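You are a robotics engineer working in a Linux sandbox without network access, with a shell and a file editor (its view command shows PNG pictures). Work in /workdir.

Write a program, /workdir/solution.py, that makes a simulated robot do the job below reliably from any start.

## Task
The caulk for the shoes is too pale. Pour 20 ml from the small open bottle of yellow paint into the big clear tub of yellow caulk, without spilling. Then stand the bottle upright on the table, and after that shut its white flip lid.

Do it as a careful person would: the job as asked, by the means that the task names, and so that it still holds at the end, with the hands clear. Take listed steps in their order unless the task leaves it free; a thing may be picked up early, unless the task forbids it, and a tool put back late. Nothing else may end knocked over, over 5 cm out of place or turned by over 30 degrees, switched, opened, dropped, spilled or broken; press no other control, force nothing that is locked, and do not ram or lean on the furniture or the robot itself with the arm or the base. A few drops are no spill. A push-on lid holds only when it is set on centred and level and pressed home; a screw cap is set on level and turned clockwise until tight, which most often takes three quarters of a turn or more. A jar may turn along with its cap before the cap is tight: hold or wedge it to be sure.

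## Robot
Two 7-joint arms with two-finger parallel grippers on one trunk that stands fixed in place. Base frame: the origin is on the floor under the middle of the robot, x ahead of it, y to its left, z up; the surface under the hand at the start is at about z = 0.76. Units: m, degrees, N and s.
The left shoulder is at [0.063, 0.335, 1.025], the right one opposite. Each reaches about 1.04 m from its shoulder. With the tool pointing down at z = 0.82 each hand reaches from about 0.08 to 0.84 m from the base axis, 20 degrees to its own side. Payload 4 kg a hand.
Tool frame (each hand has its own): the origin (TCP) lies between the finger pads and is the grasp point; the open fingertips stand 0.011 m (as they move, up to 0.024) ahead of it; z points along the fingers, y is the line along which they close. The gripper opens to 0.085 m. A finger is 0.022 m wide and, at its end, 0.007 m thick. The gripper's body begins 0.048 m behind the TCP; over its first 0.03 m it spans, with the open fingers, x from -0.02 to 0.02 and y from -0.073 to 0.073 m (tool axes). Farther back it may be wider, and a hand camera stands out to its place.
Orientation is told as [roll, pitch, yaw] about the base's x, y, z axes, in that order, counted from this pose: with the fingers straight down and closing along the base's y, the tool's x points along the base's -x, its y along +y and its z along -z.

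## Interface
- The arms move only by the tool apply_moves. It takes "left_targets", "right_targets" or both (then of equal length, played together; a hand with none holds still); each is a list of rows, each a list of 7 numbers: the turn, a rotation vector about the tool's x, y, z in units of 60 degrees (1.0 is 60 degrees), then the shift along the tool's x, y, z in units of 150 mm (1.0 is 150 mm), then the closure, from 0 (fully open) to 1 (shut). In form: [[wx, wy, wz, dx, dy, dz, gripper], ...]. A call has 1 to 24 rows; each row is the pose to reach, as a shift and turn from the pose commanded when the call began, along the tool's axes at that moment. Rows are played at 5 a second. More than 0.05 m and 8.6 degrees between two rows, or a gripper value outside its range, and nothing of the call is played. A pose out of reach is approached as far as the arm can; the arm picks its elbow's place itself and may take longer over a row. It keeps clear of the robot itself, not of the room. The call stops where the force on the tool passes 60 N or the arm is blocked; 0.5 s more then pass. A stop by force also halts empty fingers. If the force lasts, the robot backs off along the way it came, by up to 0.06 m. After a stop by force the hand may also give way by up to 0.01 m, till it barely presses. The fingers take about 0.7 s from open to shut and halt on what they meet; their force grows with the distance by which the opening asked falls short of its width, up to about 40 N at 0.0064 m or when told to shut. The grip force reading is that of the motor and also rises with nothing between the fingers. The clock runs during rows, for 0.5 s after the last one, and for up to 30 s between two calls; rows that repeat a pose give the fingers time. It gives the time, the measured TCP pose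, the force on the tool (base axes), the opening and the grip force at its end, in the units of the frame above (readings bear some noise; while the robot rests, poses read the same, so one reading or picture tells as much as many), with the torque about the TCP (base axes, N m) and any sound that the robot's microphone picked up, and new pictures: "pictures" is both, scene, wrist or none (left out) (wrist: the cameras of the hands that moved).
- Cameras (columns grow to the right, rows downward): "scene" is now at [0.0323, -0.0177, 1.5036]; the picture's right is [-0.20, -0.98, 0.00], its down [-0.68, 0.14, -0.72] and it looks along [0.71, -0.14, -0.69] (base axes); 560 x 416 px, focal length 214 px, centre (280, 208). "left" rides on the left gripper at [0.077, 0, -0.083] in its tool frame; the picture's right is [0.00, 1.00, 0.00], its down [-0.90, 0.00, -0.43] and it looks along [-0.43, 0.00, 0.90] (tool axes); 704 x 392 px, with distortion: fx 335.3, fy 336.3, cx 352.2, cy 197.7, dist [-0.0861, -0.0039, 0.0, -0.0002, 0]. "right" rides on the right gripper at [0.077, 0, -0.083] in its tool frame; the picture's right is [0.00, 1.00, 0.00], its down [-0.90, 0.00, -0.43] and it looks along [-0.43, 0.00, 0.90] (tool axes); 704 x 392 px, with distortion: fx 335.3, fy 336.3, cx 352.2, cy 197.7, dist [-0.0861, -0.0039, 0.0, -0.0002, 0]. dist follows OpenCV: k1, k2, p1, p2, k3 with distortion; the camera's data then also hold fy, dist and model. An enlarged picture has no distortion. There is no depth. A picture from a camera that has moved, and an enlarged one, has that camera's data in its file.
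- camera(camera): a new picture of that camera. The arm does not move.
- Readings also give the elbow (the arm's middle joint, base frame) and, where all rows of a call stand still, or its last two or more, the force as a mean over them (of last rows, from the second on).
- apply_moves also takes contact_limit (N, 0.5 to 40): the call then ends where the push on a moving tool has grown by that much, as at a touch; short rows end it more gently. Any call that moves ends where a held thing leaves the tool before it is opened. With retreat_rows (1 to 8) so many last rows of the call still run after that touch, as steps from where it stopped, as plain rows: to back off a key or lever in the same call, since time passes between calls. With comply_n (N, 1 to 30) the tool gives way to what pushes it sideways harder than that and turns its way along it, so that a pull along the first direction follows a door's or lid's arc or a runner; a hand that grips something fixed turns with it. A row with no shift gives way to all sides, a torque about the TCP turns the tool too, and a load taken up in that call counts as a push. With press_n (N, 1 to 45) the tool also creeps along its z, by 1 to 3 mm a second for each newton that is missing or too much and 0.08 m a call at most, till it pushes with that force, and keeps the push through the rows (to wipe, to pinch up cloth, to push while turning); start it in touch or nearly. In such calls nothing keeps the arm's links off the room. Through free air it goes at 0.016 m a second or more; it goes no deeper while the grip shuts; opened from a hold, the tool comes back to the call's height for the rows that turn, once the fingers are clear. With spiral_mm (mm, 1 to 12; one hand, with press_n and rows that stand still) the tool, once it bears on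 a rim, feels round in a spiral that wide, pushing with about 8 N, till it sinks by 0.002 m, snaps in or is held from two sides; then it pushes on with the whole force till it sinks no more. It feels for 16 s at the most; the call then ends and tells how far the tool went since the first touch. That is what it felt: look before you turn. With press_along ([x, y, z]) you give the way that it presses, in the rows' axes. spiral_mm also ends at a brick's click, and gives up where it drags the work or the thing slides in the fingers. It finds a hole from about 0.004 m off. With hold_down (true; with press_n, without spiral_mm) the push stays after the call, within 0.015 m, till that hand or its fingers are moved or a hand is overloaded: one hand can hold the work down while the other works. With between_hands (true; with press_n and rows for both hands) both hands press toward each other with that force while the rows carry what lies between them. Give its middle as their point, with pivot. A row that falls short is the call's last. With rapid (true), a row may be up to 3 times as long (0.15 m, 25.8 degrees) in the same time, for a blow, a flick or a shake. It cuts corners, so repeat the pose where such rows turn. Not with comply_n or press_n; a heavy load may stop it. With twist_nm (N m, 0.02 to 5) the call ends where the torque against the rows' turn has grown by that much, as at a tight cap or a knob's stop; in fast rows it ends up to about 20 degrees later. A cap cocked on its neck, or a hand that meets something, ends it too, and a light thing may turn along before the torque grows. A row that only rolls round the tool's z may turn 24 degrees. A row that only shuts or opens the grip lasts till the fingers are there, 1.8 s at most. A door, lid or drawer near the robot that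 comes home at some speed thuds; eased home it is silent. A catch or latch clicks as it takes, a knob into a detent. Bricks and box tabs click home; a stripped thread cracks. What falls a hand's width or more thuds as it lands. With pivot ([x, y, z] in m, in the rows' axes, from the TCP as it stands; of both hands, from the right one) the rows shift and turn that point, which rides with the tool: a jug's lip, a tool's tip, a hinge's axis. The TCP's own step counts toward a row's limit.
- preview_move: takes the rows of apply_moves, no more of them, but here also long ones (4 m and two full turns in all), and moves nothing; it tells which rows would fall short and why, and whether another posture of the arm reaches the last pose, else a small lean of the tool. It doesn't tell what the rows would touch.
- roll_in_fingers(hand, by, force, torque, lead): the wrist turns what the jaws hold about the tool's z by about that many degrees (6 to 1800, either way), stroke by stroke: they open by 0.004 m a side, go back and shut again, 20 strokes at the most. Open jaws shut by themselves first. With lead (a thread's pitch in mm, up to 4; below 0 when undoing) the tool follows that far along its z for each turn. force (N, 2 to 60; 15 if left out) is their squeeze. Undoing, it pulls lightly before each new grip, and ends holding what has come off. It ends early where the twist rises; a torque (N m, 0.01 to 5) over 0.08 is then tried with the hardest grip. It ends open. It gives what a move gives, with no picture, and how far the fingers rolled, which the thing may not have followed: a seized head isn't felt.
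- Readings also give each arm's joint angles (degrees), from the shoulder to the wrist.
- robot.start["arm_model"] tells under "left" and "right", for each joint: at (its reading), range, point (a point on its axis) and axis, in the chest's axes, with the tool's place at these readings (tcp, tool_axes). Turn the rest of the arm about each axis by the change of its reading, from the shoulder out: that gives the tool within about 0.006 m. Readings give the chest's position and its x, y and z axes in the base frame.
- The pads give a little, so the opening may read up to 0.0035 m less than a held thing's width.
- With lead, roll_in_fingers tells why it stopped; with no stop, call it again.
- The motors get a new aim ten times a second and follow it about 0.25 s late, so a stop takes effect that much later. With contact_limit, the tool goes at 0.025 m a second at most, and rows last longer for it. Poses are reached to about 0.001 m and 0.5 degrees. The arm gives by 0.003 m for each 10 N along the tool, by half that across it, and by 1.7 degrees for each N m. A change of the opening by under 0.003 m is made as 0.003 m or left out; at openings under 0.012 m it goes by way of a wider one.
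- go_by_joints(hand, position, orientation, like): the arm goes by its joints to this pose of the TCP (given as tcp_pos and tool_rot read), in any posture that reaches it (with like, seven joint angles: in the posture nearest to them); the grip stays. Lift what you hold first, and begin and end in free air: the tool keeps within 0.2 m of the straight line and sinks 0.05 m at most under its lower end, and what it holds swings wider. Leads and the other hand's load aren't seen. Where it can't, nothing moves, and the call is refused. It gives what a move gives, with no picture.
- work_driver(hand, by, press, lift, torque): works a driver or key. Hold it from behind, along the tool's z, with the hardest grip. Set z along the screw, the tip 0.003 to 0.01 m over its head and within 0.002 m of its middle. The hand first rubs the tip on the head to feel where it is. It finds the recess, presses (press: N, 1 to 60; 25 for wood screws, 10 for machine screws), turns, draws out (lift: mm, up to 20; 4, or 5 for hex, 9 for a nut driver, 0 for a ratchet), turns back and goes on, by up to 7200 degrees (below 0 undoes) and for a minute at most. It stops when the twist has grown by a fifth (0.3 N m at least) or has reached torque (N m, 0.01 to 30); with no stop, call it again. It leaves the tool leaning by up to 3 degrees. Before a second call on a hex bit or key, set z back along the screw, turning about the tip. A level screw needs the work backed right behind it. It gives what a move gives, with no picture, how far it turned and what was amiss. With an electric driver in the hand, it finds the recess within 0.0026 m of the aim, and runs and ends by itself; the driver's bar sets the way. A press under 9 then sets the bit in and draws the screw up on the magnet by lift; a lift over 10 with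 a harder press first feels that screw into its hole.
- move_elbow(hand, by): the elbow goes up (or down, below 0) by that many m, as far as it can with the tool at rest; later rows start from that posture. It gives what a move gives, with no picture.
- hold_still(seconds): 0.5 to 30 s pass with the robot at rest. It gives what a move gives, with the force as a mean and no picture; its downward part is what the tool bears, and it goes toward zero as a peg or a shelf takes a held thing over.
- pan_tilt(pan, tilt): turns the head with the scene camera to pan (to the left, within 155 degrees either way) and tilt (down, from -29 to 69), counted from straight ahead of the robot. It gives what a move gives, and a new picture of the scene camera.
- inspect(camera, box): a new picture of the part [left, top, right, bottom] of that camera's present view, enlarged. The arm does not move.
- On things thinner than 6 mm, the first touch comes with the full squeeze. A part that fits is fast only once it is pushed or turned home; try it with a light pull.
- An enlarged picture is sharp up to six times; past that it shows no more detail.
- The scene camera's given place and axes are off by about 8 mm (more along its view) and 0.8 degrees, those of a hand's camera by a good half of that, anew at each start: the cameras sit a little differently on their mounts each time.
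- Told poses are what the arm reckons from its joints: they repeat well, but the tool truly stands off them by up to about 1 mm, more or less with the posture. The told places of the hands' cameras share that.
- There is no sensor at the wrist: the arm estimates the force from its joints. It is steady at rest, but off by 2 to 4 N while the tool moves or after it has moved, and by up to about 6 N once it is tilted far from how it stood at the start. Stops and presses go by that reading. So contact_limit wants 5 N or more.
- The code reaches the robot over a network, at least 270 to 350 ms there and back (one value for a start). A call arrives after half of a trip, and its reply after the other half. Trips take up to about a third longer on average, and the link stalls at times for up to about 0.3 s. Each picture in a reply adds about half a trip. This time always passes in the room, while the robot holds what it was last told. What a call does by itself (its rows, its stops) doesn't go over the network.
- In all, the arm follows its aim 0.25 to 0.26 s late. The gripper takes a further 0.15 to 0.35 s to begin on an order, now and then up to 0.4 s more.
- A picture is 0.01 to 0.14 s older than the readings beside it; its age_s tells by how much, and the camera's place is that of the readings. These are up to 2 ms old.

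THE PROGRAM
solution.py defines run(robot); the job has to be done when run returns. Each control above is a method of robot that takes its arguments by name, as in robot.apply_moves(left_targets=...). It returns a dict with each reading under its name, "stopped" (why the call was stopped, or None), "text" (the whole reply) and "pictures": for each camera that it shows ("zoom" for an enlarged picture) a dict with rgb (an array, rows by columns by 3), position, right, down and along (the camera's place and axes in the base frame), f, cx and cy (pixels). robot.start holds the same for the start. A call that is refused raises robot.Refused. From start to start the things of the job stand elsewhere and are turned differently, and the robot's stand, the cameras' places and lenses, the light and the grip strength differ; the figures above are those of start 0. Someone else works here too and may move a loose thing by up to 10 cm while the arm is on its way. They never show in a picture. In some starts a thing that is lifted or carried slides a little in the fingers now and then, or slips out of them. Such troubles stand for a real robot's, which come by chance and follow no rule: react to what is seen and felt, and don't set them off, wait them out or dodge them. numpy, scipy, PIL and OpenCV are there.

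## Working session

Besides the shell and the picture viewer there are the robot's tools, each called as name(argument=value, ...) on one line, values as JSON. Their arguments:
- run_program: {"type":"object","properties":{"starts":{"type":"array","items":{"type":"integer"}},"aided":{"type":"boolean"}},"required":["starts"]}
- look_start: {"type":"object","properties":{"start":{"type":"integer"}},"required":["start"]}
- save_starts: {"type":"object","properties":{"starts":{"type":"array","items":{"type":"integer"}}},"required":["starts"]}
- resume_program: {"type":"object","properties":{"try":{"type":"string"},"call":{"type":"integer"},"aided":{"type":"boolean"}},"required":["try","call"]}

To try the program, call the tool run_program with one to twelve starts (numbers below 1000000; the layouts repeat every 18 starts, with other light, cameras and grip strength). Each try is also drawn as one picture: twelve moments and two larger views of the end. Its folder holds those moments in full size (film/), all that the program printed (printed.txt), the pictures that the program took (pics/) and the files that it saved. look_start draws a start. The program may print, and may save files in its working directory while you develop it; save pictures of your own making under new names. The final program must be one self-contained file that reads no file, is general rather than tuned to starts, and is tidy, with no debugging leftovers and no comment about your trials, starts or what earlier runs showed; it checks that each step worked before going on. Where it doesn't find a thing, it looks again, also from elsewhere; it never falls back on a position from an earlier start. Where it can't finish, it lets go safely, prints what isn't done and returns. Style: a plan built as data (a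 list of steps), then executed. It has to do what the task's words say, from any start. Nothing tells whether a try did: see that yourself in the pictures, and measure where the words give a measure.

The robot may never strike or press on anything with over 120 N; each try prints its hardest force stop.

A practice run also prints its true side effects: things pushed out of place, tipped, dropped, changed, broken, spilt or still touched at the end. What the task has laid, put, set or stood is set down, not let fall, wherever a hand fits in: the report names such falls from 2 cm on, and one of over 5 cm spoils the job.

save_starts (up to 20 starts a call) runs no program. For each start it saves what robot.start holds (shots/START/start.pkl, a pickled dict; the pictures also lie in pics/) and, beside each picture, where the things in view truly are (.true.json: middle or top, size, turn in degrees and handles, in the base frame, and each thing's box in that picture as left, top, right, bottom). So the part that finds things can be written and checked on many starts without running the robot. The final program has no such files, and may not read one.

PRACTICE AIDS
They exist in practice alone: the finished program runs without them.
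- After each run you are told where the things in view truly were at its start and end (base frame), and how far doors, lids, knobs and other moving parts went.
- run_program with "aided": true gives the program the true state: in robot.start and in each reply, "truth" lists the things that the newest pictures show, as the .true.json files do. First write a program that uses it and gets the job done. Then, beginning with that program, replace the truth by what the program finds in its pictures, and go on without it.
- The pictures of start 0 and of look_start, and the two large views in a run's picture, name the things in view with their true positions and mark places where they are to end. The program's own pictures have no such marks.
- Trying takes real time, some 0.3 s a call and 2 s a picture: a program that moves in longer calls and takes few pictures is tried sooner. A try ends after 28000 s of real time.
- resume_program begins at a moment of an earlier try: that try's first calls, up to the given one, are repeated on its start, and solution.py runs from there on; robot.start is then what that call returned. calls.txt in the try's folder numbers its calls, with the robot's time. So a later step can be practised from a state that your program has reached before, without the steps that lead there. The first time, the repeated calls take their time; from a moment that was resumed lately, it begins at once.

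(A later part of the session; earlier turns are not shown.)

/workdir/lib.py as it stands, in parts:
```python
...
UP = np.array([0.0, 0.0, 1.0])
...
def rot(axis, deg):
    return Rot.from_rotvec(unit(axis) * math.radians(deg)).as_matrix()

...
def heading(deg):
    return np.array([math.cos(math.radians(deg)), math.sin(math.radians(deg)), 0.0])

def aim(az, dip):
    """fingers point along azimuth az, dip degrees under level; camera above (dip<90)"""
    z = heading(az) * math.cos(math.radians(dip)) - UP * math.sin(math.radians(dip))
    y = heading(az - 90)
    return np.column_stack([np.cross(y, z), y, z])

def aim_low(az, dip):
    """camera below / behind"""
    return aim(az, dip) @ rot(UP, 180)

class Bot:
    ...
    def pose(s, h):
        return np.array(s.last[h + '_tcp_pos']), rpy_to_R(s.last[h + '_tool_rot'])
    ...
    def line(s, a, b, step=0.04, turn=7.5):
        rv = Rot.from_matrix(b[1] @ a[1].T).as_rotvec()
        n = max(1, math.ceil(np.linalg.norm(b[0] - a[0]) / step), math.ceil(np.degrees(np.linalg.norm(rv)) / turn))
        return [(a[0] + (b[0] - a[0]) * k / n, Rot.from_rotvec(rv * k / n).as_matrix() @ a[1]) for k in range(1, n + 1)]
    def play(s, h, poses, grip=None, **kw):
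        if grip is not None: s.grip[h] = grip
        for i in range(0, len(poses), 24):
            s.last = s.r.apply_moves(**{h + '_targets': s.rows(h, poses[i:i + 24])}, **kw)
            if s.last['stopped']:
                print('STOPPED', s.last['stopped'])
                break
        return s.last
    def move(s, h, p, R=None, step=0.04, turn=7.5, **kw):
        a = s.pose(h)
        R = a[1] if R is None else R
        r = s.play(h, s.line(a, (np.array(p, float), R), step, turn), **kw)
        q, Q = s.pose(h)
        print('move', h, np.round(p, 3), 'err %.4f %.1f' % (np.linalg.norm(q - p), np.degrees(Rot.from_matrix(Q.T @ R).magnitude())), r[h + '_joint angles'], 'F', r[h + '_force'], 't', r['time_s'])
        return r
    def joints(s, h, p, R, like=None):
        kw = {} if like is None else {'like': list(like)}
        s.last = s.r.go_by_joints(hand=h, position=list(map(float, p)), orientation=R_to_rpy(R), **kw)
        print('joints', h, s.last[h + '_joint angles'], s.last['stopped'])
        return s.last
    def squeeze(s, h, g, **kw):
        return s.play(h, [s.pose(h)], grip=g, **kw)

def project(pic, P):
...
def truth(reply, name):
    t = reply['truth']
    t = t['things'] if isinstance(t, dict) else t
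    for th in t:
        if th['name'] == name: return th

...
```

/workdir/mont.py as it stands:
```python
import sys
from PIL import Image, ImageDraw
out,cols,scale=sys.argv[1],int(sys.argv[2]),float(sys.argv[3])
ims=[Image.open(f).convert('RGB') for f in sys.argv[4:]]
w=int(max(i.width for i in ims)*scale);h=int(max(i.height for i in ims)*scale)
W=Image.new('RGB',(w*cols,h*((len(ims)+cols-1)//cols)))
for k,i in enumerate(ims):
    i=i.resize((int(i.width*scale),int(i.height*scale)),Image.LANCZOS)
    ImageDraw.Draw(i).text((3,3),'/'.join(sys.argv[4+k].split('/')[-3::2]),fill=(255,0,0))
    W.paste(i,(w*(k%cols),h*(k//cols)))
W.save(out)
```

resume_program(try="runs/004_start0", call=14)

```text
start 0: the program ran to its end; ended at 83 s after 18 calls; force stops 0; side effects: spilled 10 ml or g; paint yellow is still touched; something was spilt; picture: runs/012_start0/film.png
truly, at the start (base frame, m): paint bottle middle [0.724, 0.074, 0.811], turned 16.0 degrees; ice cream tub middle [0.473, -0.16, 0.828], turned 104.0 degrees; craft table top [0.76, -0.025, 0.76], turned -90.0 degrees; flip lid middle [0.717, 0.099, 0.872], turned to 128.0 degrees (shut 0.0, open 150.0); plastic spatula middle [0.67, -0.233, 0.764], turned 27.0 degrees
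truly, at the end (base frame, m): paint bottle middle [0.579, -0.02, 0.903], turned -34.0 degrees; ice cream tub middle [0.473, -0.16, 0.828], turned 104.0 degrees; craft table top [0.76, -0.025, 0.76], turned -90.0 degrees; flip lid middle [0.593, 0.002, 0.965], turned to 128.0 degrees (shut 0.0, open 150.0); plastic spatula middle [0.67, -0.233, 0.764], turned 27.0 degrees; caulked platform shoe middle [0.841, -0.187, 0.866], turned -66.0 degrees; shoe strap middle [0.845, -0.196, 0.892], turned to -58.0 degrees (shut -58.0, open 70.0); painter's tape strip middle [0.686, -0.552, 0.772], turned -86.0 degrees; painter's tape strip middle [0.72, -0.55, 0.772], turned -86.0 degrees; glazed tile middle [0.72, -0.55, 0.763], turned -86.0 degrees; clear square lid middle [0.91, 0.08, 0.763], turned -68.0 degrees; gun trigger middle [0.693, 0.315, 0.779], turned to -0.0 degrees (shut 0.0, open 42.0); painter's tape strip middle [0.754, -0.547, 0.772], turned -86.0 degrees; caulking gun middle [0.751, 0.285, 0.782], turned -43.0 degrees; half-used caulk cartridge middle [0.834, 0.255, 0.788], turned -44.0 degrees; stick-on rhinestone middle [0.593, -0.661, 0.765], turned -90.0 degrees
truly, parts that move: flip lid turns from 0 (shut) to 150 (open) degrees: 128 at the start, 128 to 128.1 on the way, 128 at the end; shoe strap turns from -58 (shut) to 70 (open) degrees: -58 at the start, -58 to -58 on the way, -58 at the end; gun trigger turns from 0 (shut) to 42 (open) degrees: -0 at the start, -0 to -0 on the way, -0 at the end
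[86, 12, 0] [85.8, 1.7, -1.56, -1.55, -1.52, -1.49, -1.47, -1.45, -1.42, -1.39, -1.38, -1.38, -1.4, -1.39] T 24.3 wall 235
```

resume_program(try="runs/004_start0", call=14)

```text
start 0: the program ran to its end; ended at 85 s after 18 calls; force stops 0; side effects: spilled 33 ml or g; paint yellow is still touched; something was spilt; picture: runs/013_start0/film.png
truly, at the start (base frame, m): paint bottle middle [0.724, 0.074, 0.811], turned 16.0 degrees; ice cream tub middle [0.473, -0.16, 0.828], turned 104.0 degrees; craft table top [0.76, -0.025, 0.76], turned -90.0 degrees; flip lid middle [0.717, 0.099, 0.872], turned to 128.0 degrees (shut 0.0, open 150.0); plastic spatula middle [0.67, -0.233, 0.764], turned 27.0 degrees
truly, at the end (base frame, m): paint bottle middle [0.579, -0.019, 0.902], turned -33.0 degrees; ice cream tub middle [0.473, -0.16, 0.828], turned 104.0 degrees; craft table top [0.76, -0.025, 0.76], turned -90.0 degrees; flip lid middle [0.593, 0.002, 0.963], turned to 128.0 degrees (shut 0.0, open 150.0); plastic spatula middle [0.67, -0.233, 0.764], turned 27.0 degrees; caulked platform shoe middle [0.841, -0.187, 0.866], turned -66.0 degrees; shoe strap middle [0.845, -0.196, 0.892], turned to -58.0 degrees (shut -58.0, open 70.0); painter's tape strip middle [0.686, -0.552, 0.772], turned -86.0 degrees; painter's tape strip middle [0.72, -0.55, 0.772], turned -86.0 degrees; glazed tile middle [0.72, -0.55, 0.763], turned -86.0 degrees; clear square lid middle [0.91, 0.08, 0.763], turned -68.0 degrees; gun trigger middle [0.693, 0.315, 0.779], turned to -0.0 degrees (shut 0.0, open 42.0); painter's tape strip middle [0.754, -0.547, 0.772], turned -86.0 degrees; caulking gun middle [0.751, 0.285, 0.782], turned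 -43.0 degrees; half-used caulk cartridge middle [0.834, 0.255, 0.788], turned -44.0 degrees; stick-on rhinestone middle [0.593, -0.661, 0.765], turned -90.0 degrees
truly, parts that move: flip lid turns from 0 (shut) to 150 (open) degrees: 128 at the start, 128 to 128.1 on the way, 128 at the end; shoe strap turns from -58 (shut) to 70 (open) degrees: -58 at the start, -58 to -58 on the way, -58 at the end; gun trigger turns from 0 (shut) to 42 (open) degrees: -0 at the start, -0 to -0 on the way, -0 at the end
[100, 12, 0] [100.1, 3.1, -0.33, -0.27, -0.23, -0.2, -0.18, -0.15, -0.14, -0.11, -0.12, -0.13, -0.11, -0.12] T 25.7 wall 267
```

resume_program(try="runs/004_start0", call=14)

```text
start 0: the program ran to its end; ended at 90 s after 19 calls; force stops 0; side effects: spilled 38 ml or g; paint yellow is still touched; something was spilt; picture: runs/014_start0/film.png
truly, at the start (base frame, m): paint bottle middle [0.724, 0.074, 0.811], turned 16.0 degrees; ice cream tub middle [0.473, -0.16, 0.828], turned 104.0 degrees; craft table top [0.76, -0.025, 0.76], turned -90.0 degrees; flip lid middle [0.717, 0.099, 0.872], turned to 128.0 degrees (shut 0.0, open 150.0); plastic spatula middle [0.67, -0.233, 0.764], turned 27.0 degrees
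truly, at the end (base frame, m): paint bottle middle [0.579, -0.019, 0.903], turned -33.0 degrees; ice cream tub middle [0.473, -0.16, 0.828], turned 104.0 degrees; craft table top [0.76, -0.025, 0.76], turned -90.0 degrees; flip lid middle [0.593, 0.002, 0.965], turned to 128.0 degrees (shut 0.0, open 150.0); plastic spatula middle [0.67, -0.233, 0.764], turned 27.0 degrees; caulked platform shoe middle [0.841, -0.187, 0.866], turned -66.0 degrees; shoe strap middle [0.845, -0.196, 0.892], turned to -58.0 degrees (shut -58.0, open 70.0); painter's tape strip middle [0.686, -0.552, 0.772], turned -86.0 degrees; painter's tape strip middle [0.72, -0.55, 0.772], turned -86.0 degrees; glazed tile middle [0.72, -0.55, 0.763], turned -86.0 degrees; clear square lid middle [0.91, 0.08, 0.763], turned -68.0 degrees; gun trigger middle [0.693, 0.315, 0.779], turned to -0.0 degrees (shut 0.0, open 42.0); painter's tape strip middle [0.754, -0.547, 0.772], turned -86.0 degrees; caulking gun middle [0.751, 0.285, 0.782], turned -43.0 degrees; half-used caulk cartridge middle [0.834, 0.255, 0.788], turned -44.0 degrees; stick-on rhinestone middle [0.593, -0.661, 0.765], turned -90.0 degrees
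truly, parts that move: flip lid turns from 0 (shut) to 150 (open) degrees: 128 at the start, 128 to 128.1 on the way, 128 at the end; shoe strap turns from -58 (shut) to 70 (open) degrees: -58 at the start, -58 to -58 on the way, -58 at the end; gun trigger turns from 0 (shut) to 42 (open) degrees: -0 at the start, -0 to -0 on the way, -0 at the end
[135, 12, 0] [135.1, 7.5, -0.92, -0.9, -0.89, -0.87, -0.84, -0.84, -0.84, -0.86, -0.85, -0.86, -0.85, -0.86] T 30.2 wall 212
```

```bash
cd /workdir; for d in runs/0*; do echo $d $(stat -c %y $d/solution.py $d/printed.txt $d/film.png 2>/dev/null| cut -c12-19); done; P=runs/009_start0/pics; python3 mont.py pics/a.png 4 0.55 $(ls $P/*_left.png | sort | tail -16)
```

```text
runs/002_start1
runs/003_start0 07:21:38 07:22:18 00:00:00
runs/004_start0 07:24:32 07:26:00 00:00:00
runs/005_start0 07:27:35 08:31:40 00:00:00
runs/006_start0 08:34:24 08:52:22 00:00:00
runs/007_start0 08:54:36 09:03:50 00:00:00
runs/008_start0 09:08:32 10:16:18 00:00:00
runs/009_start0 10:23:17 10:33:32 00:00:00
runs/010_start0 10:35:30 10:37:00 00:00:00
runs/011_start0 10:38:32 10:41:06 00:00:00
runs/012_start0 10:42:30 10:47:05 00:00:00
runs/013_start0 10:48:24 10:53:19 00:00:00
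runs/014_start0 10:54:43 10:58:52 00:00:00
```

View /workdir/pics/a.png

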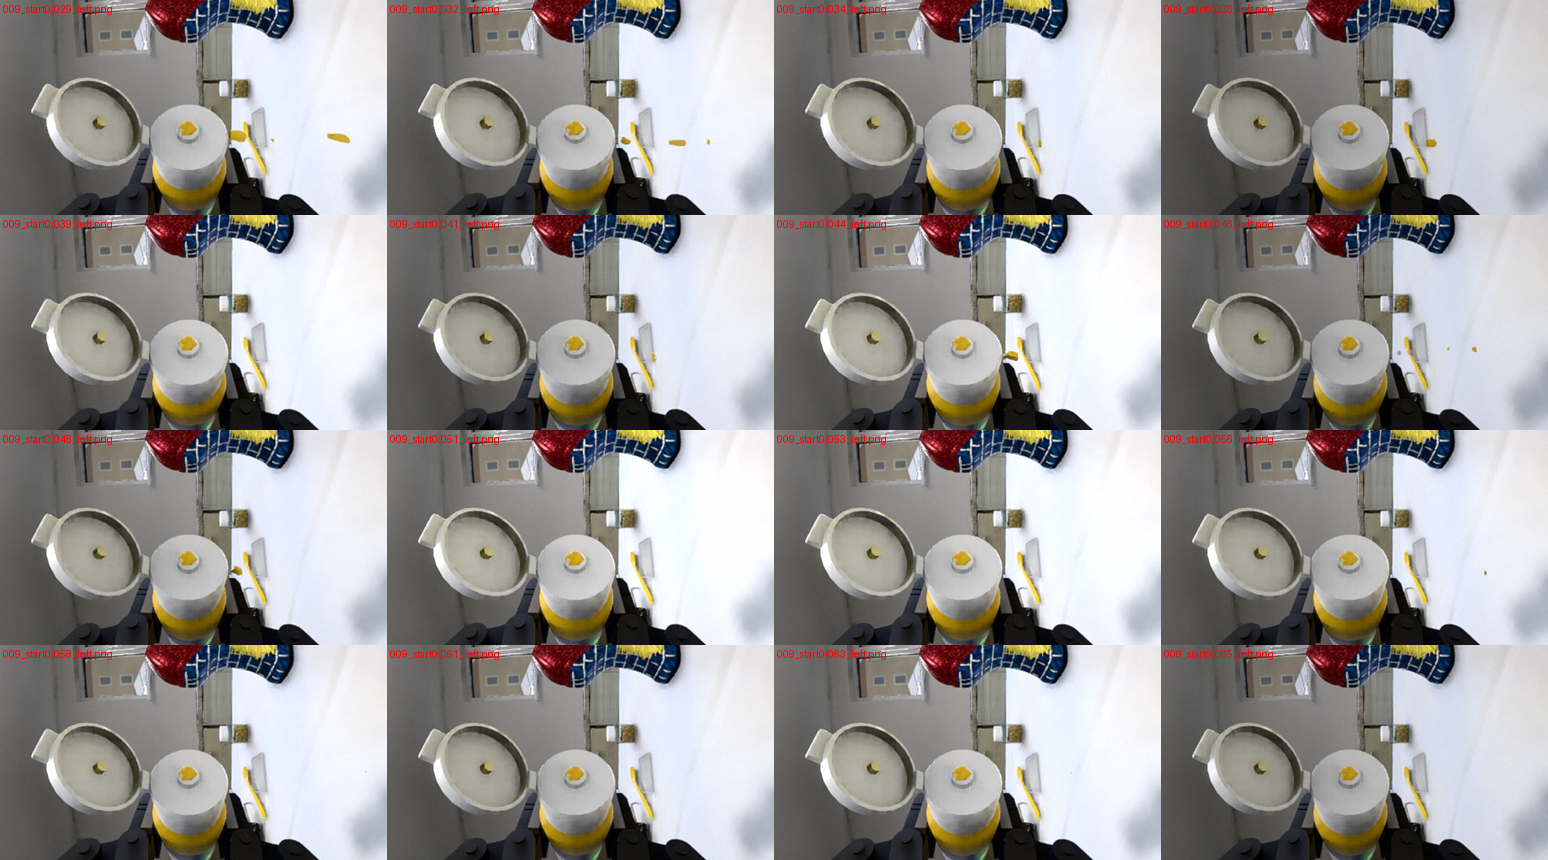

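```bash
cd /workdir; cat > e5.py <<'E'
def run(robot):
    import json, time
    b = Bot(robot)
    B = np.array(truth(robot.start, 'paint bottle')['centre'])
    R = aim(-35, 28)
    G = np.array([B[0], B[1], 0.76 + 0.055])
    b.joints('left', G - R[:, 2] * 0.10 + [0, 0, 0.1], R, like=[10, 60, -20, 100, -20, -60, 40])
    b.play('left', b.line(b.pose('left'), (G - R[:, 2] * 0.08, R)), grip=0.4)
    b.play('left', b.line(b.pose('left'), (G, R), step=0.02))
    log = {'rest': [], 'cyc': []}
    def F(s):
        r = robot.hold_still(seconds=s); b.last = r
        return [r['time_s']] + r['left_mean force']
    for i in range(40): log['rest'].append(F(0.5))
    for i in range(8):
        b.squeeze('left', 1.0)
        b.play('left', [(G + [0, 0, 0.002], R)])
        z = b.pose('left')[0][2]
        c = [F(0.5) for k in range(4)]
        r = b.squeeze('left', 0.5)
        d = [F(0.5) for k in range(4)]
        log['cyc'].append((z, c, d))
        b.play('left', [(G, R)])
    json.dump(log, open('log.json', 'w'))
    print([round(np.mean(d, 0)[3] - np.mean(c, 0)[3], 3).item() for z, c, d in log['cyc']])
E
cat lib.py e5.py > solution.py
```

```text
(no output)
```

run_program(starts=[0,1,2,10], aided=true)

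```text
start 0: the program ran to its end; ended at 199 s after 139 calls; force stops 0; side effects: none; picture: runs/015_start0/film.png
truly, at the start (base frame, m): paint bottle middle [0.724, 0.074, 0.811], turned 16.0 degrees; ice cream tub middle [0.473, -0.16, 0.828], turned 104.0 degrees; craft table top [0.76, -0.025, 0.76], turned -90.0 degrees; flip lid middle [0.717, 0.099, 0.872], turned to 128.0 degrees (shut 0.0, open 150.0); plastic spatula middle [0.67, -0.233, 0.764], turned 27.0 degrees
truly, at the end (base frame, m): paint bottle middle [0.726, 0.073, 0.811], turned 24.0 degrees; ice cream tub middle [0.473, -0.16, 0.828], turned 104.0 degrees; craft table top [0.76, -0.025, 0.76], turned -90.0 degrees; flip lid middle [0.715, 0.096, 0.872], turned to 128.2 degrees (shut 0.0, open 150.0); clear square lid middle [0.91, 0.08, 0.763], turned -68.0 degrees; half-used caulk cartridge middle [0.834, 0.255, 0.788], turned -44.0 degrees; plastic spoon middle [0.933, 0.125, 0.766], turned -20.0 degrees; caulking gun middle [0.751, 0.285, 0.782], turned -43.0 degrees; gun trigger middle [0.693, 0.315, 0.779], turned to -0.0 degrees (shut 0.0, open 42.0); caulked platform shoe middle [0.841, -0.187, 0.866], turned -66.0 degrees; plunger rod middle [0.712, 0.373, 0.789], slid to 0.1072 (shut 0.0, open 0.2); jar cap middle [1.017, -0.002, 0.825], turned -88.0 degrees; square bead jar middle [1.017, -0.002, 0.794], turned -88.0 degrees; shoe strap middle [0.845, -0.196, 0.892], turned to -58.0 degrees (shut -58.0, open 70.0); release tab middle [0.693, 0.389, 0.789], turned to -0.0 degrees (shut 0.0, open 10.0); plastic spatula middle [0.67, -0.233, 0.764], turned 27.0 degrees
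truly, parts that move: flip lid turns from 0 (shut) to 150 (open) degrees: 128 at the start, 128 to 128.2 on the way, 128.2 at the end; gun trigger turns from 0 (shut) to 42 (open) degrees: -0 at the start, -0 to -0 on the way, -0 at the end; plunger rod slides from 0 (shut) to 200 (open) mm: 107.2 at the start, 107.2 to 107.2 on the way, 107.2 at the end; release tab turns from 0 (shut) to 10 (open) degrees: -0 at the start, -0 to -0 on the way, -0 at the end; shoe strap turns from -58 (shut) to 70 (open) degrees: -58 at the start, -58 to -58 on the way, -58 at the end
joints left [-21.2, 39.2, -40.9, 118.6, 14.9, -26.2, 18.8] None
[0.575, 0.565, 1.313, 0.59, 0.605, 0.27, 0.61, 0.58]

start 1: the program ran to its end; ended at 200 s after 139 calls; force stops 0; side effects: none; picture: runs/015_start1/film.png
truly, at the start (base frame, m): paint bottle middle [0.788, -0.046, 0.811], turned 114.0 degrees; ice cream tub middle [0.461, -0.156, 0.828], turned 22.0 degrees; craft table top [0.76, -0.075, 0.76], turned -90.0 degrees; flip lid middle [0.765, -0.057, 0.872], turned to 128.0 degrees (shut 0.0, open 150.0)
truly, at the end (base frame, m): paint bottle middle [0.794, -0.049, 0.811], turned 122.0 degrees; ice cream tub middle [0.461, -0.156, 0.828], turned 22.0 degrees; craft table top [0.76, -0.075, 0.76], turned -90.0 degrees; flip lid middle [0.772, -0.063, 0.872], turned to 128.2 degrees (shut 0.0, open 150.0); clear square lid middle [0.91, 0.03, 0.763], turned -68.0 degrees; caulked platform shoe middle [0.841, -0.237, 0.866], turned -66.0 degrees; plastic spoon middle [0.933, 0.075, 0.766], turned -19.0 degrees; shoe strap middle [0.845, -0.246, 0.892], turned to -58.0 degrees (shut -58.0, open 70.0); jar cap middle [1.017, -0.051, 0.825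], turned -88.0 degrees; square bead jar middle [1.017, -0.051, 0.794], turned -88.0 degrees; half-used caulk cartridge middle [0.834, 0.205, 0.788], turned -43.0 degrees; plastic spatula middle [0.67, -0.283, 0.764], turned 27.0 degrees; caulking gun middle [0.751, 0.235, 0.782], turned -43.0 degrees; gun trigger middle [0.693, 0.265, 0.779], turned to -0.0 degrees (shut 0.0, open 42.0); plunger rod middle [0.712, 0.323, 0.789], slid to 0.1072 (shut 0.0, open 0.2); release tab middle [0.693, 0.339, 0.789], turned to -0.0 degrees (shut 0.0, open 10.0)
truly, parts that move: flip lid turns from 0 (shut) to 150 (open) degrees: 128 at the start, 128 to 128.2 on the way, 128.2 at the end; shoe strap turns from -58 (shut) to 70 (open) degrees: -58 at the start, -58 to -58 on the way, -58 at the end; gun trigger turns from 0 (shut) to 42 (open) degrees: -0 at the start, -0 to -0 on the way, -0 at the end; plunger rod slides from 0 (shut) to 200 (open) mm: 107.2 at the start, 107.2 to 107.2 on the way, 107.2 at the end; release tab turns from 0 (shut) to 10 (open) degrees: -0 at the start, -0 to -0 on the way, -0 at the end
joints left [-6.2, 48.4, -44.6, 100.6, -21.8, -22.6, 52.1] None
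[0.545, 0.55, 0.645, 0.605, 0.552, 0.585, 0.598, 0.58]

start 2: the program ran to its end; ended at 194 s after 139 calls; force stops 0; side effects: none; picture: runs/015_start2/film.png
truly, at the start (base frame, m): paint bottle middle [0.813, -0.089, 0.811], turned 132.0 degrees; ice cream tub middle [0.454, -0.108, 0.828], turned -139.0 degrees; craft table top [0.71, -0.075, 0.76], turned -90.0 degrees; flip lid middle [0.794, -0.107, 0.872], turned to 128.0 degrees (shut 0.0, open 150.0)
truly, at the end (base frame, m): paint bottle middle [0.814, -0.09, 0.811], turned 122.0 degrees; ice cream tub middle [0.454, -0.108, 0.828], turned -139.0 degrees; craft table top [0.71, -0.075, 0.76], turned -90.0 degrees; flip lid middle [0.792, -0.104, 0.872], turned to 128.2 degrees (shut 0.0, open 150.0); clear square lid middle [0.86, 0.03, 0.763], turned -68.0 degrees; caulked platform shoe middle [0.791, -0.237, 0.866], turned -66.0 degrees; jar cap middle [0.967, -0.052, 0.825], turned -88.0 degrees; square bead jar middle [0.967, -0.052, 0.794], turned -88.0 degrees; shoe strap middle [0.795, -0.246, 0.892], turned to -58.0 degrees (shut -58.0, open 70.0); plastic spoon middle [0.883, 0.075, 0.766], turned -20.0 degrees; plastic spatula middle [0.62, -0.283, 0.764], turned 27.0 degrees; half-used caulk cartridge middle [0.784, 0.205, 0.788], turned -44.0 degrees; glitter platform shoe middle [1.027, -0.375, 0.866], turned -167.0 degrees; shoe strap middle [1.017, -0.377, 0.892], turned to -58.0 degrees (shut -58.0, open 70.0); caulking gun middle [0.701, 0.235, 0.782], turned -43.0 degrees; gun trigger middle [0.643, 0.265, 0.779], turned to -0.0 degrees (shut 0.0, open 42.0)
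truly, parts that move: flip lid turns from 0 (shut) to 150 (open) degrees: 128 at the start, 128 to 128.2 on the way, 128.2 at the end; shoe strap turns from -58 (shut) to 70 (open) degrees: -58 at the start, -58 to -58 on the way, -58 at the end; gun trigger turns from 0 (shut) to 42 (open) degrees: -0 at the start, -0 to -0 on the way, -0 at the end; plunger rod slides from 0 (shut) to 200 (open) mm: 107.2 at the start, 107.2 to 107.2 on the way, 107.2 at the end; release tab turns from 0 (shut) to 10 (open) degrees: -0 at the start, -0 to -0 on the way, -0 at the end; shoe strap turns from -58 (shut) to 70 (open) degrees: -58 at the start, -58 to -58 on the way, -58 at the end; shoe strap turns from -58 (shut) to 70 (open) degrees: -58 at the start, -58 to -58 on the way, -58 at the end
joints left [-0.2, 51.5, -43.4, 92.4, -31.9, -21.6, 61.2] None
[-0.305, 0.535, 0.533, 1.608, -1.14, -0.09, 0.89, 0.162]

start 10: the program ran to its end; ended at 192 s after 139 calls; force stops 0; side effects: none; picture: runs/015_start10/film.png
truly, at the start (base frame, m): paint bottle middle [0.767, -0.042, 0.811], turned 55.0 degrees; ice cream tub middle [0.322, -0.081, 0.828], turned 46.0 degrees; craft table top [0.66, -0.025, 0.76], turned -90.0 degrees; flip lid middle [0.746, -0.027, 0.872], turned to 128.0 degrees (shut 0.0, open 150.0); plastic spatula middle [0.57, -0.233, 0.764], turned 27.0 degrees; shoe strap middle [0.745, -0.196, 0.892], turned to -58.0 degrees (shut -58.0, open 70.0)
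truly, at the end (base frame, m): paint bottle middle [0.768, -0.043, 0.811], turned 57.0 degrees; ice cream tub middle [0.322, -0.081, 0.828], turned 46.0 degrees; craft table top [0.66, -0.025, 0.76], turned -90.0 degrees; flip lid middle [0.747, -0.029, 0.872], turned to 128.2 degrees (shut 0.0, open 150.0); clear square lid middle [0.81, 0.08, 0.763], turned -68.0 degrees; caulked platform shoe middle [0.741, -0.187, 0.866], turned -66.0 degrees; jar cap middle [0.917, -0.001, 0.825], turned -88.0 degrees; square bead jar middle [0.917, -0.001, 0.794], turned -88.0 degrees; shoe strap middle [0.745, -0.196, 0.892], turned to -58.0 degrees (shut -58.0, open 70.0); plastic spoon middle [0.833, 0.125, 0.766], turned -19.0 degrees; plastic spatula middle [0.57, -0.233, 0.764], turned 27.0 degrees; half-used caulk cartridge middle [0.734, 0.255, 0.788], turned -43.0 degrees; glitter platform shoe middle [0.977, -0.325, 0.866], turned -167.0 degrees; shoe strap middle [0.967, -0.327, 0.892], turned to -58.0 degrees (shut -58.0, open 70.0); caulking gun middle [0.651, 0.285, 0.782], turned -43.0 degrees; gun trigger middle [0.593, 0.315, 0.779], turned to -0.0 degrees (shut 0.0, open 42.0)
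truly, parts that move: flip lid turns from 0 (shut) to 150 (open) degrees: 128 at the start, 128 to 128.2 on the way, 128.2 at the end; shoe strap turns from -58 (shut) to 70 (open) degrees: -58 at the start, -58 to -58 on the way, -58 at the end; gun trigger turns from 0 (shut) to 42 (open) degrees: -0 at the start, -0 to -0 on the way, -0 at the end; plunger rod slides from 0 (shut) to 200 (open) mm: 107.2 at the start, 107.2 to 107.2 on the way, 107.2 at the end; release tab turns from 0 (shut) to 10 (open) degrees: -0 at the start, -0 to -0 on the way, -0 at the end; shoe strap turns from -58 (shut) to 70 (open) degrees: -58 at the start, -58 to -58 on the way, -58 at the end; shoe strap turns from -58 (shut) to 70 (open) degrees: -58 at the start, -58 to -58 on the way, -58 at the end
joints left [-7.0, 47.0, -45.1, 104.9, -19.3, -25.4, 48.4] None
[0.487, 0.587, 0.58, 0.61, 0.58, 0.555, -1.053, 0.712]
```

```bash
cd /workdir; for d in $(ls -d runs/0* | tail -4); do echo $d $(stat -c %y $d/solution.py $d/printed.txt 2>/dev/null| cut -c12-19); done; ps aux | head -20
```

```text
runs/015_start0 11:01:42 11:07:42
runs/015_start1 11:01:39 11:07:22
runs/015_start10 11:01:40 11:07:05
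runs/015_start2 11:01:38 11:07:10
USER       PID %CPU %MEM    VSZ   RSS TTY      STAT START   TIME COMMAND
root         1  0.1  0.3  65728 13452 ?        S<Ll 07:10   0:24 /process_api --firecracker-init --addr 0.0.0.0:2024 --max-ws-buffer-size 32768 --block-local-connections --log-vsock-port 5002 --control-vsock-port 5001 --listen-vsock-port 2024 --tcp-readiness-only --auth-required
root         2  0.0  0.0      0     0 ?        S    07:10   0:00 [kthreadd]
root         3  0.0  0.0      0     0 ?        S    07:10   0:00 [pool_workqueue_release]
root         4  0.0  0.0      0     0 ?        I<   07:10   0:00 [kworker/R-rcu_gp]
root         5  0.0  0.0      0     0 ?        I<   07:10   0:00 [kworker/R-sync_wq]
root         6  0.0  0.0      0     0 ?        I<   07:10   0:00 [kworker/R-kvfree_rcu_reclaim]
root         7  0.0  0.0      0     0 ?        I<   07:10   0:00 [kworker/R-slub_flushwq]
root         8  0.0  0.0      0     0 ?        I<   07:10   0:00 [kworker/R-netns]
root        10  0.0  0.0      0     0 ?        I<   07:10   0:00 [kworker/0:0H-kblockd]
root        13  0.0  0.0      0     0 ?        I<   07:10   0:00 [kworker/R-mm_percpu_wq]
root        14  0.0  0.0      0     0 ?        S    07:10   0:00 [ksoftirqd/0]
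root        15  0.0  0.0      0     0 ?        I    07:10   0:00 [rcu_preempt]
root        16  0.0  0.0      0     0 ?        S    07:10   0:00 [rcu_exp_par_gp_kthread_worker/0]
root        17  0.0  0.0      0     0 ?        S    07:10   0:00 [rcu_exp_gp_kthread_worker]
root        18  0.0  0.0      0     0 ?        S    07:10   0:00 [migration/0]
root        19  0.0  0.0      0     0 ?        I<   07:10   0:00 [kworker/R-vmap_drain]
root        20  0.0  0.0      0     0 ?        I<   07:10   0:00 [kworker/R-vmap_drain_helpers]
root        21  0.0  0.0      0     0 ?        S    07:10   0:00 [cpuhp/0]
root        22  0.0  0.0      0     0 ?        S    07:10   0:00 [cpuhp/1]
```

```bash
cd /workdir; python3 -c "
import json,numpy as np
np.set_printoptions(precision=3,suppress=True,linewidth=200)
for s in [0,1,2,10]:
    L=json.load(open(f'runs/015_start{s}/log.json'))
    r=np.array(L['rest']); 
    print(s,'dt',np.diff(r[:,0]).mean().round(2),'struct',[round(float(np.sqrt(((r[k:,1:]-r[:-k,1:])**2).mean())),3) for k in (1,2,3,5,10,20)])
    if s in(0,2):
      for z,c,d in L['cyc']:
        a=np.array(c+d); print(z,a[:,3],'dx',(a[4,1]-a[3,1]).round(2),'dy',(a[4,2]-a[3,2]).round(2),'dt',(a[4,0]-a[3,0]).round(1))
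    else:
        print([tuple((np.array(d)[:2,1:].mean(0)-np.array(c)[2:,1:].mean(0)).round(2).tolist()) for z,c,d in L['cyc']])
"
```

```text
0 dt 1.39 struct [0.016, 0.019, 0.024, 0.031, 0.049, 0.057]
0.8163 [1.5  1.5  1.48 1.49 2.07 2.06 2.07 2.07] dx 0.03 dy 0.0 dt 2.9
0.816 [1.05 1.05 1.04 1.02 1.62 1.6  1.61 1.59] dx -0.02 dy 0.0 dt 2.8
0.8158 [-2.04 -2.06 -2.06 -2.05 -0.76 -0.73 -0.72 -0.75] dx -0.36 dy 0.09 dt 2.8
0.8179 [0.74 0.74 0.75 0.74 1.32 1.33 1.35 1.33] dx -0.01 dy 0.02 dt 2.9
0.8161 [-1.25 -1.24 -1.23 -1.23 -0.64 -0.62 -0.63 -0.64] dx 0.0 dy 0.0 dt 3.0
0.817 [-0.23 -0.23 -0.25 -0.24  0.01  0.03  0.04  0.05] dx 0.54 dy -0.06 dt 2.9
0.8166 [-0.64 -0.64 -0.65 -0.68 -0.03 -0.05 -0.04 -0.05] dx -0.01 dy 0.0 dt 2.8
0.8162 [-0.71 -0.71 -0.69 -0.71 -0.11 -0.12 -0.13 -0.14] dx 0.03 dy -0.01 dt 2.9
1 dt 1.39 struct [0.013, 0.018, 0.021, 0.025, 0.024, 0.031]
[(-0.01, 0.01, 0.53), (0.04, 0.01, 0.57), (0.02, -0.04, 0.62), (0.02, -0.01, 0.6), (0.01, -0.03, 0.56), (0.01, -0.02, 0.57), (-0.02, 0.01, 0.58), (-0.03, -0.03, 0.57)]
2 dt 1.35 struct [0.021, 0.029, 0.036, 0.048, 0.065, 0.076]
0.8158 [-2.44 -2.47 -2.46 -2.45 -2.73 -2.73 -2.77 -2.81] dx -0.01 dy 0.54 dt 2.8
0.8163 [-2.11 -2.09 -2.09 -2.08 -1.55 -1.57 -1.55 -1.56] dx -0.02 dy 0.01 dt 3.0
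0.8163 [-2.76 -2.72 -2.72 -2.68 -2.16 -2.19 -2.19 -2.21] dx 0.0 dy 0.02 dt 2.8
0.8168 [-3.52 -3.5  -3.47 -3.44 -1.88 -1.86 -1.88 -1.88] dx -1.02 dy -0.89 dt 2.8
0.8157 [-1.11 -1.1  -1.11 -1.14 -2.25 -2.25 -2.27 -2.25] dx -0.09 dy -0.05 dt 2.8
0.8162 [-2.97 -2.97 -2.96 -2.96 -3.08 -3.05 -3.06 -3.03] dx -0.27 dy 0.57 dt 3.0
0.8161 [-3.27 -3.28 -3.29 -3.28 -2.41 -2.4  -2.38 -2.37] dx 0.05 dy 0.04 dt 2.8
0.817 [-4.42 -4.46 -4.46 -4.45 -4.28 -4.3  -4.28 -4.28] dx 1.23 dy -0.6 dt 2.8
10 dt 1.33 struct [0.017, 0.02, 0.021, 0.026, 0.03, 0.044]
[(-0.0, -0.0, 0.48), (-0.01, -0.02, 0.58), (-0.0, -0.0, 0.58), (0.02, 0.0, 0.6), (0.02, -0.02, 0.58), (0.03, 0.01, 0.56), (0.14, 0.48, -1.04), (-0.02, 0.02, 0.61)]
```

```bash
cd /workdir; cat > e6.py <<'E'
def run(robot):
    b = Bot(robot)
    t = truth(robot.start, 'paint bottle')
    B = np.array(t['centre']); B[2] = 0.862
    h = heading(t['yaw'] + 90)
    R = aim_low(t['yaw'], 90)
    def tip(r, z): return B + h * r + UP * (z + 0.024)
    b.play('left', b.line(b.pose('left'), (tip(0.055, 0.08), R)), grip=1.0, pictures='wrist')
    b.play('left', b.line(b.pose('left'), (tip(0.055, 0.016), R)), pictures='wrist')
    def st(tag):
        r = b.last; l = truth(r, 'flip lid'); t = truth(r, 'paint bottle')
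        print(tag, l and l['now'], t['tilt'], np.round((np.array(t['centre']) - B) @ h, 3), r['left_force'], r['stopped'], [x for x in r['text'].split('\n') if 'click' in x or 'sound' in x])
        return t['tilt']
    for r in np.arange(0.042, -0.004, -0.003):
        b.play('left', [(tip(r, 0.016), R)])
        if st(round(r, 3)) > 6: 
            b.play('left', b.line(b.pose('left'), (tip(0.055, 0.016), R), step=0.005), pictures='wrist'); st('back')
            return
    for z in np.arange(0.014, -0.003, -0.002):
        b.play('left', [(tip(r, z), R)])
        st(round(z, 3))
    b.play('left', b.line(b.pose('left'), (tip(0.0, 0.08), R)), pictures='wrist'); st('up')
E
cat lib.py e6.py > solution.py
```

```text
(no output)
```

run_program(starts=[0], aided=true)

```text
start 0: the program ran to its end; ended at 12 s after 7 calls; force stops 0; side effects: none; picture: runs/016_start0/film.png
truly, at the start (base frame, m): paint bottle middle [0.724, 0.074, 0.811], turned 16.0 degrees; ice cream tub middle [0.473, -0.16, 0.828], turned 104.0 degrees; craft table top [0.76, -0.025, 0.76], turned -90.0 degrees; flip lid middle [0.717, 0.099, 0.872], turned to 128.0 degrees (shut 0.0, open 150.0); plastic spatula middle [0.67, -0.233, 0.764], turned 27.0 degrees
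truly, at the end (base frame, m): paint bottle middle [0.724, 0.074, 0.811], turned 16.0 degrees; ice cream tub middle [0.473, -0.16, 0.828], turned 104.0 degrees; craft table top [0.76, -0.025, 0.76], turned -90.0 degrees; flip lid middle [0.716, 0.101, 0.868], turned to 150.0 degrees (shut 0.0, open 150.0); half-used caulk cartridge middle [0.834, 0.255, 0.788], turned -44.0 degrees; caulking gun middle [0.751, 0.285, 0.782], turned -43.0 degrees; gun trigger middle [0.693, 0.315, 0.779], turned to -0.0 degrees (shut 0.0, open 42.0); clear square lid middle [0.91, 0.08, 0.763], turned -68.0 degrees; plunger rod middle [0.712, 0.373, 0.789], slid to 0.1072 (shut 0.0, open 0.2); plastic spoon middle [0.933, 0.125, 0.766], turned -20.0 degrees; release tab middle [0.693, 0.389, 0.789], turned to -0.0 degrees (shut 0.0, open 10.0); jar cap middle [1.017, -0.002, 0.825], turned -88.0 degrees; caulked platform shoe middle [0.841, -0.187, 0.866], turned -66.0 degrees; shoe strap middle [0.845, -0.196, 0.892], turned to -58.0 degrees (shut -58.0, open 70.0); square bead jar middle [1.017, -0.002, 0.794], turned -88.0 degrees; foil dish middle [0.92, 0.408, 0.773], turned -90.0 degrees
truly, parts that move: flip lid turns from 0 (shut) to 150 (open) degrees: 128 at the start, 128 to 150 on the way, 150 at the end; gun trigger turns from 0 (shut) to 42 (open) degrees: -0 at the start, -0 to -0 on the way, -0 at the end; plunger rod slides from 0 (shut) to 200 (open) mm: 107.2 at the start, 107.2 to 107.2 on the way, 107.2 at the end; release tab turns from 0 (shut) to 10 (open) degrees: -0 at the start, -0 to -0 on the way, -0 at the end; shoe strap turns from -58 (shut) to 70 (open) degrees: -58 at the start, -58 to -58 on the way, -58 at the end
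0.042 137.5 3 -0.003 [0.5, -1.0, 0.4] None []
0.039 143.8 4 -0.004 [1.7, -1.2, -0.1] None []
0.036 147.2 6 -0.006 [-0.1, 0.8, -1.6] None []
0.033 150.0 8 -0.007 [0.4, 0.7, -0.6] None []
back 150.0 0 0.0 [0.9, -1.2, -0.4] None []
```

```bash
cd /workdir; cat > e6.py <<'E'
def run(robot):
    b = Bot(robot)
    t = truth(robot.start, 'paint bottle')
    B = np.array(t['centre']); B[2] = 0.862
    h = heading(t['yaw'] + 90)
    # look from the side
    R = aim(t['yaw'], 30)
    b.joints('left', B - R[:, 2] * 0.05 + [0, 0, 0.08], R, like=[20, 60, -20, 100, -40, -60, 40])
    b.play('left', b.line(b.pose('left'), (B - R[:, 2] * 0.06 - UP * 0.05, R)), pictures='wrist')
    pic = b.last['pictures']['left']
    c = project(pic, B + h * 0.012)[0]
    robot.inspect(camera='left', box=[int(c[0] - 125), int(c[1] - 85), int(c[0] + 125), int(c[1] + 55)])
    b.play('left', b.line(b.pose('left'), (B - R[:, 2] * 0.1 + UP * 0.1, R)))
    R = rot(np.cross(UP, h), 25) @ aim_low(t['yaw'] + 90, 90)
    print(R)
    def tip(r, z): return B + h * r + UP * z - R[:, 2] * 0.024
    b.joints('left', tip(0.06, 0.08), R, like=[23, 55, 1, 43, -1, 82, 90])
    b.play('left', b.line(b.pose('left'), (tip(0.06, 0.08), R)), grip=1.0, pictures='wrist')
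    b.play('left', b.line(b.pose('left'), (tip(0.06, 0.005), R)), pictures='wrist')
    def st(tag):
        r = b.last; l = truth(r, 'flip lid'); t = truth(r, 'paint bottle')
        print(tag, l and l['now'], t['tilt'], np.round((np.array(t['centre']) - B) @ h, 3), r['stopped'], [x for x in r['text'].split('\n') if 'click' in x or 'sound' in x])
        return t['tilt']
    for r in np.arange(0.048, -0.004, -0.003):
        b.play('left', [(tip(r, min(0.016, 0.005 + (0.048 - r) * 0.5)), R)])
        if st(round(r, 3)) > 6: 
            b.play('left', b.line(b.pose('left'), (tip(0.055, 0.016), R), step=0.005), pictures='wrist'); st('back')
            return
E
cat lib.py e6.py > solution.py
```

```text
(no output)
```

run_program(starts=[0], aided=true)

```text
start 0: the program ran to its end; ended at 37 s after 16 calls; force stops 0; side effects: none; picture: runs/017_start0/film.png
truly, at the start (base frame, m): paint bottle middle [0.724, 0.074, 0.811], turned 16.0 degrees; ice cream tub middle [0.473, -0.16, 0.828], turned 104.0 degrees; craft table top [0.76, -0.025, 0.76], turned -90.0 degrees; flip lid middle [0.717, 0.099, 0.872], turned to 128.0 degrees (shut 0.0, open 150.0); plastic spatula middle [0.67, -0.233, 0.764], turned 27.0 degrees
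truly, at the end (base frame, m): paint bottle middle [0.724, 0.074, 0.811], turned 16.0 degrees; ice cream tub middle [0.473, -0.16, 0.828], turned 104.0 degrees; craft table top [0.76, -0.025, 0.76], turned -90.0 degrees; flip lid middle [0.717, 0.098, 0.873], turned to 126.7 degrees (shut 0.0, open 150.0); half-used caulk cartridge middle [0.834, 0.255, 0.788], turned -44.0 degrees; caulking gun middle [0.751, 0.285, 0.782], turned -43.0 degrees; gun trigger middle [0.693, 0.315, 0.779], turned to -0.0 degrees (shut 0.0, open 42.0); clear square lid middle [0.91, 0.08, 0.763], turned -68.0 degrees; plunger rod middle [0.712, 0.373, 0.789], slid to 0.1072 (shut 0.0, open 0.2); release tab middle [0.693, 0.389, 0.789], turned to -0.0 degrees (shut 0.0, open 10.0); plastic spoon middle [0.933, 0.125, 0.766], turned -20.0 degrees; jar cap middle [1.017, -0.002, 0.825], turned -88.0 degrees; caulked platform shoe middle [0.841, -0.187, 0.866], turned -66.0 degrees; square bead jar middle [1.017, -0.002, 0.794], turned -88.0 degrees; shoe strap middle [0.845, -0.196, 0.892], turned to -58.0 degrees (shut -58.0, open 70.0); foil dish middle [0.92, 0.408, 0.773], turned -90.0 degrees
truly, parts that move: flip lid turns from 0 (shut) to 150 (open) degrees: 128 at the start, 126.7 to 128 on the way, 126.7 at the end; shoe strap turns from -58 (shut) to 70 (open) degrees: -58 at the start, -58 to -58 on the way, -58 at the end; gun trigger turns from 0 (shut) to 42 (open) degrees: -0 at the start, -0 to -0 on the way, -0 at the end; plunger rod slides from 0 (shut) to 200 (open) mm: 107.2 at the start, 107.2 to 107.2 on the way, 107.2 at the end; release tab turns from 0 (shut) to 10 (open) degrees: -0 at the start, -0 to -0 on the way, -0 at the end
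joints left [20.2, 47.8, -38.7, 92.9, -77.7, -70.9, 56.8] None
[[ 2.49812282e-01 -9.61261696e-01  1.16489380e-01]
 [-8.71198960e-01 -2.75637356e-01 -4.06246747e-01]
 [ 4.22618262e-01  8.74980232e-17 -9.06307787e-01]]
joints left [3.4, 46.6, -5.6, 56.4, -20.3, 68.0, 73.3] None
0.048 128.0 0 0.0 None []
0.045 128.0 0 0.0 None []
0.042 128.0 0 0.0 None []
0.039 127.8 1 -0.001 None []
0.036 127.5 3 -0.003 None []
0.033 127.4 5 -0.004 None []
0.03 127.4 5 -0.005 None []
0.027 127.3 7 -0.007 None []
back 126.7 0 0.0 None []
```

```bash
cd /workdir; P=$(ls -d runs/* | tail -1)/pics; python3 mont.py pics/a.png 2 1 $(ls $P/*_zoom.png $P/*_left.png| sort | tail -5 | sed 3d)
```

```text
(no output)
```

View /workdir/pics/a.png

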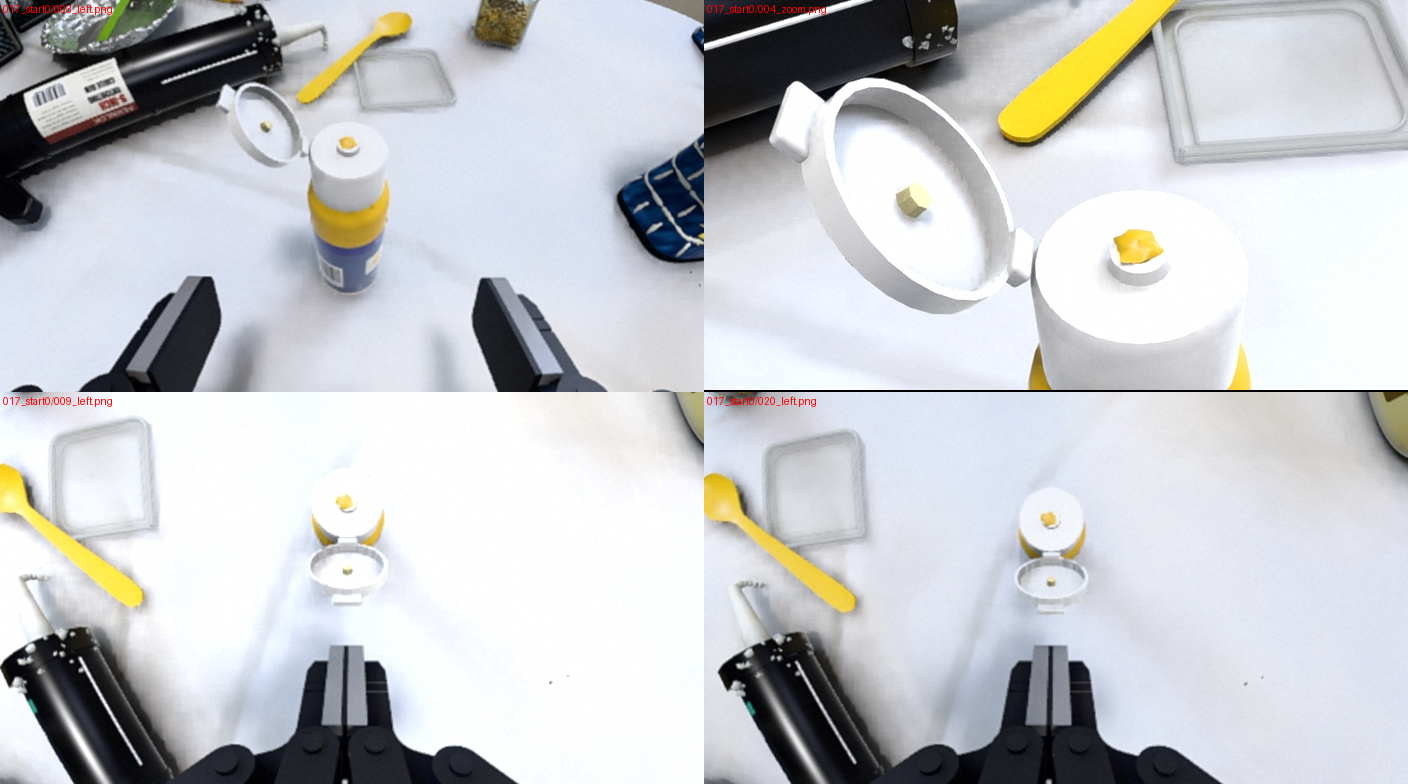

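```bash
cd /workdir
cat > e7.py <<'E'
def run(robot):
    b = Bot(robot)
    t = truth(robot.start, 'paint bottle')
    B = np.array(t['centre']); G = np.array([B[0], B[1], 0.76 + 0.045])
    R = aim(-50, 25)
    b.joints('left', G - R[:, 2] * 0.10 + [0, 0, 0.1], R, like=[0, 55, -20, 110, 20, -35, 0])
    b.joints('right', [0.42, -0.2, 1.05], aim(55, 55), like=[0, 45, -20, 110, 20, -35, 0])
    b.play('left', b.line(b.pose('left'), (G - R[:, 2] * 0.08, R)), grip=0.3)
    b.play('left', b.line(b.pose('left'), (G, R), step=0.02))
    b.squeeze('left', 1.0, pictures='wrist')
    b.move('left', G + UP * 0.02)
    R = aim(-75, 25); G = np.array([0.58, 0.12, 0.805])
    b.move('left', G + UP * 0.02, R)
    b.move('left', G, R, step=0.005)
    b.squeeze('left', 0.5); b.squeeze('left', 1.0, pictures='wrist')
    t = truth(b.last, 'paint bottle'); print(t)
    B = np.array(t['centre']); B[2] = 0.862
    h = heading(t['yaw'] + 90)
    R = aim(t['yaw'] - 90, 55)
    def tip(r, z): return B + h * r + UP * z - R[:, 2] * 0.024
    b.play('right', b.line(b.pose('right'), (tip(0.07, 0.08), R)), grip=1.0, pictures='wrist')
    b.move('right', tip(0.06, 0.005), R, pictures='both')
    def st(tag):
        r = b.last; l = truth(r, 'flip lid'); t = truth(r, 'paint bottle')
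        print(tag, l and l['now'], t['tilt'], r['right_force'], r['left_force'], r['stopped'], r['text'].split('head pan')[1].split('\n')[1:], [x for x in r['text'].split('\n') if 'click' in x or 'sound' in x])
    for r, z in [(0.045, 0.006), (0.040, 0.010), (0.035, 0.014), (0.028, 0.018), (0.02, 0.021), (0.012, 0.022), (0.004, 0.021), (-0.002, 0.017), (-0.004, 0.013)]:
        b.play('right', [(tip(r, z), R)]); st((r, z))
    robot.camera(camera='left')
    for z in np.arange(0.011, -0.005, -0.002):
        b.play('right', [(tip(r, z), R)]); st(round(z, 3))
        if b.last['right_force'][2] > 32: break
    robot.camera(camera='left')
    b.move('right', tip(0.03, 0.08), R, pictures='wrist'); st('up')
    robot.camera(camera='left')
    b.squeeze('left', 0.3)
    p, R = b.pose('left')
    b.move('left', p - R[:, 2] * 0.07, R, pictures='both'); st('end')
E
cat lib.py e7.py > solution.py
```

```text
(no output)
```

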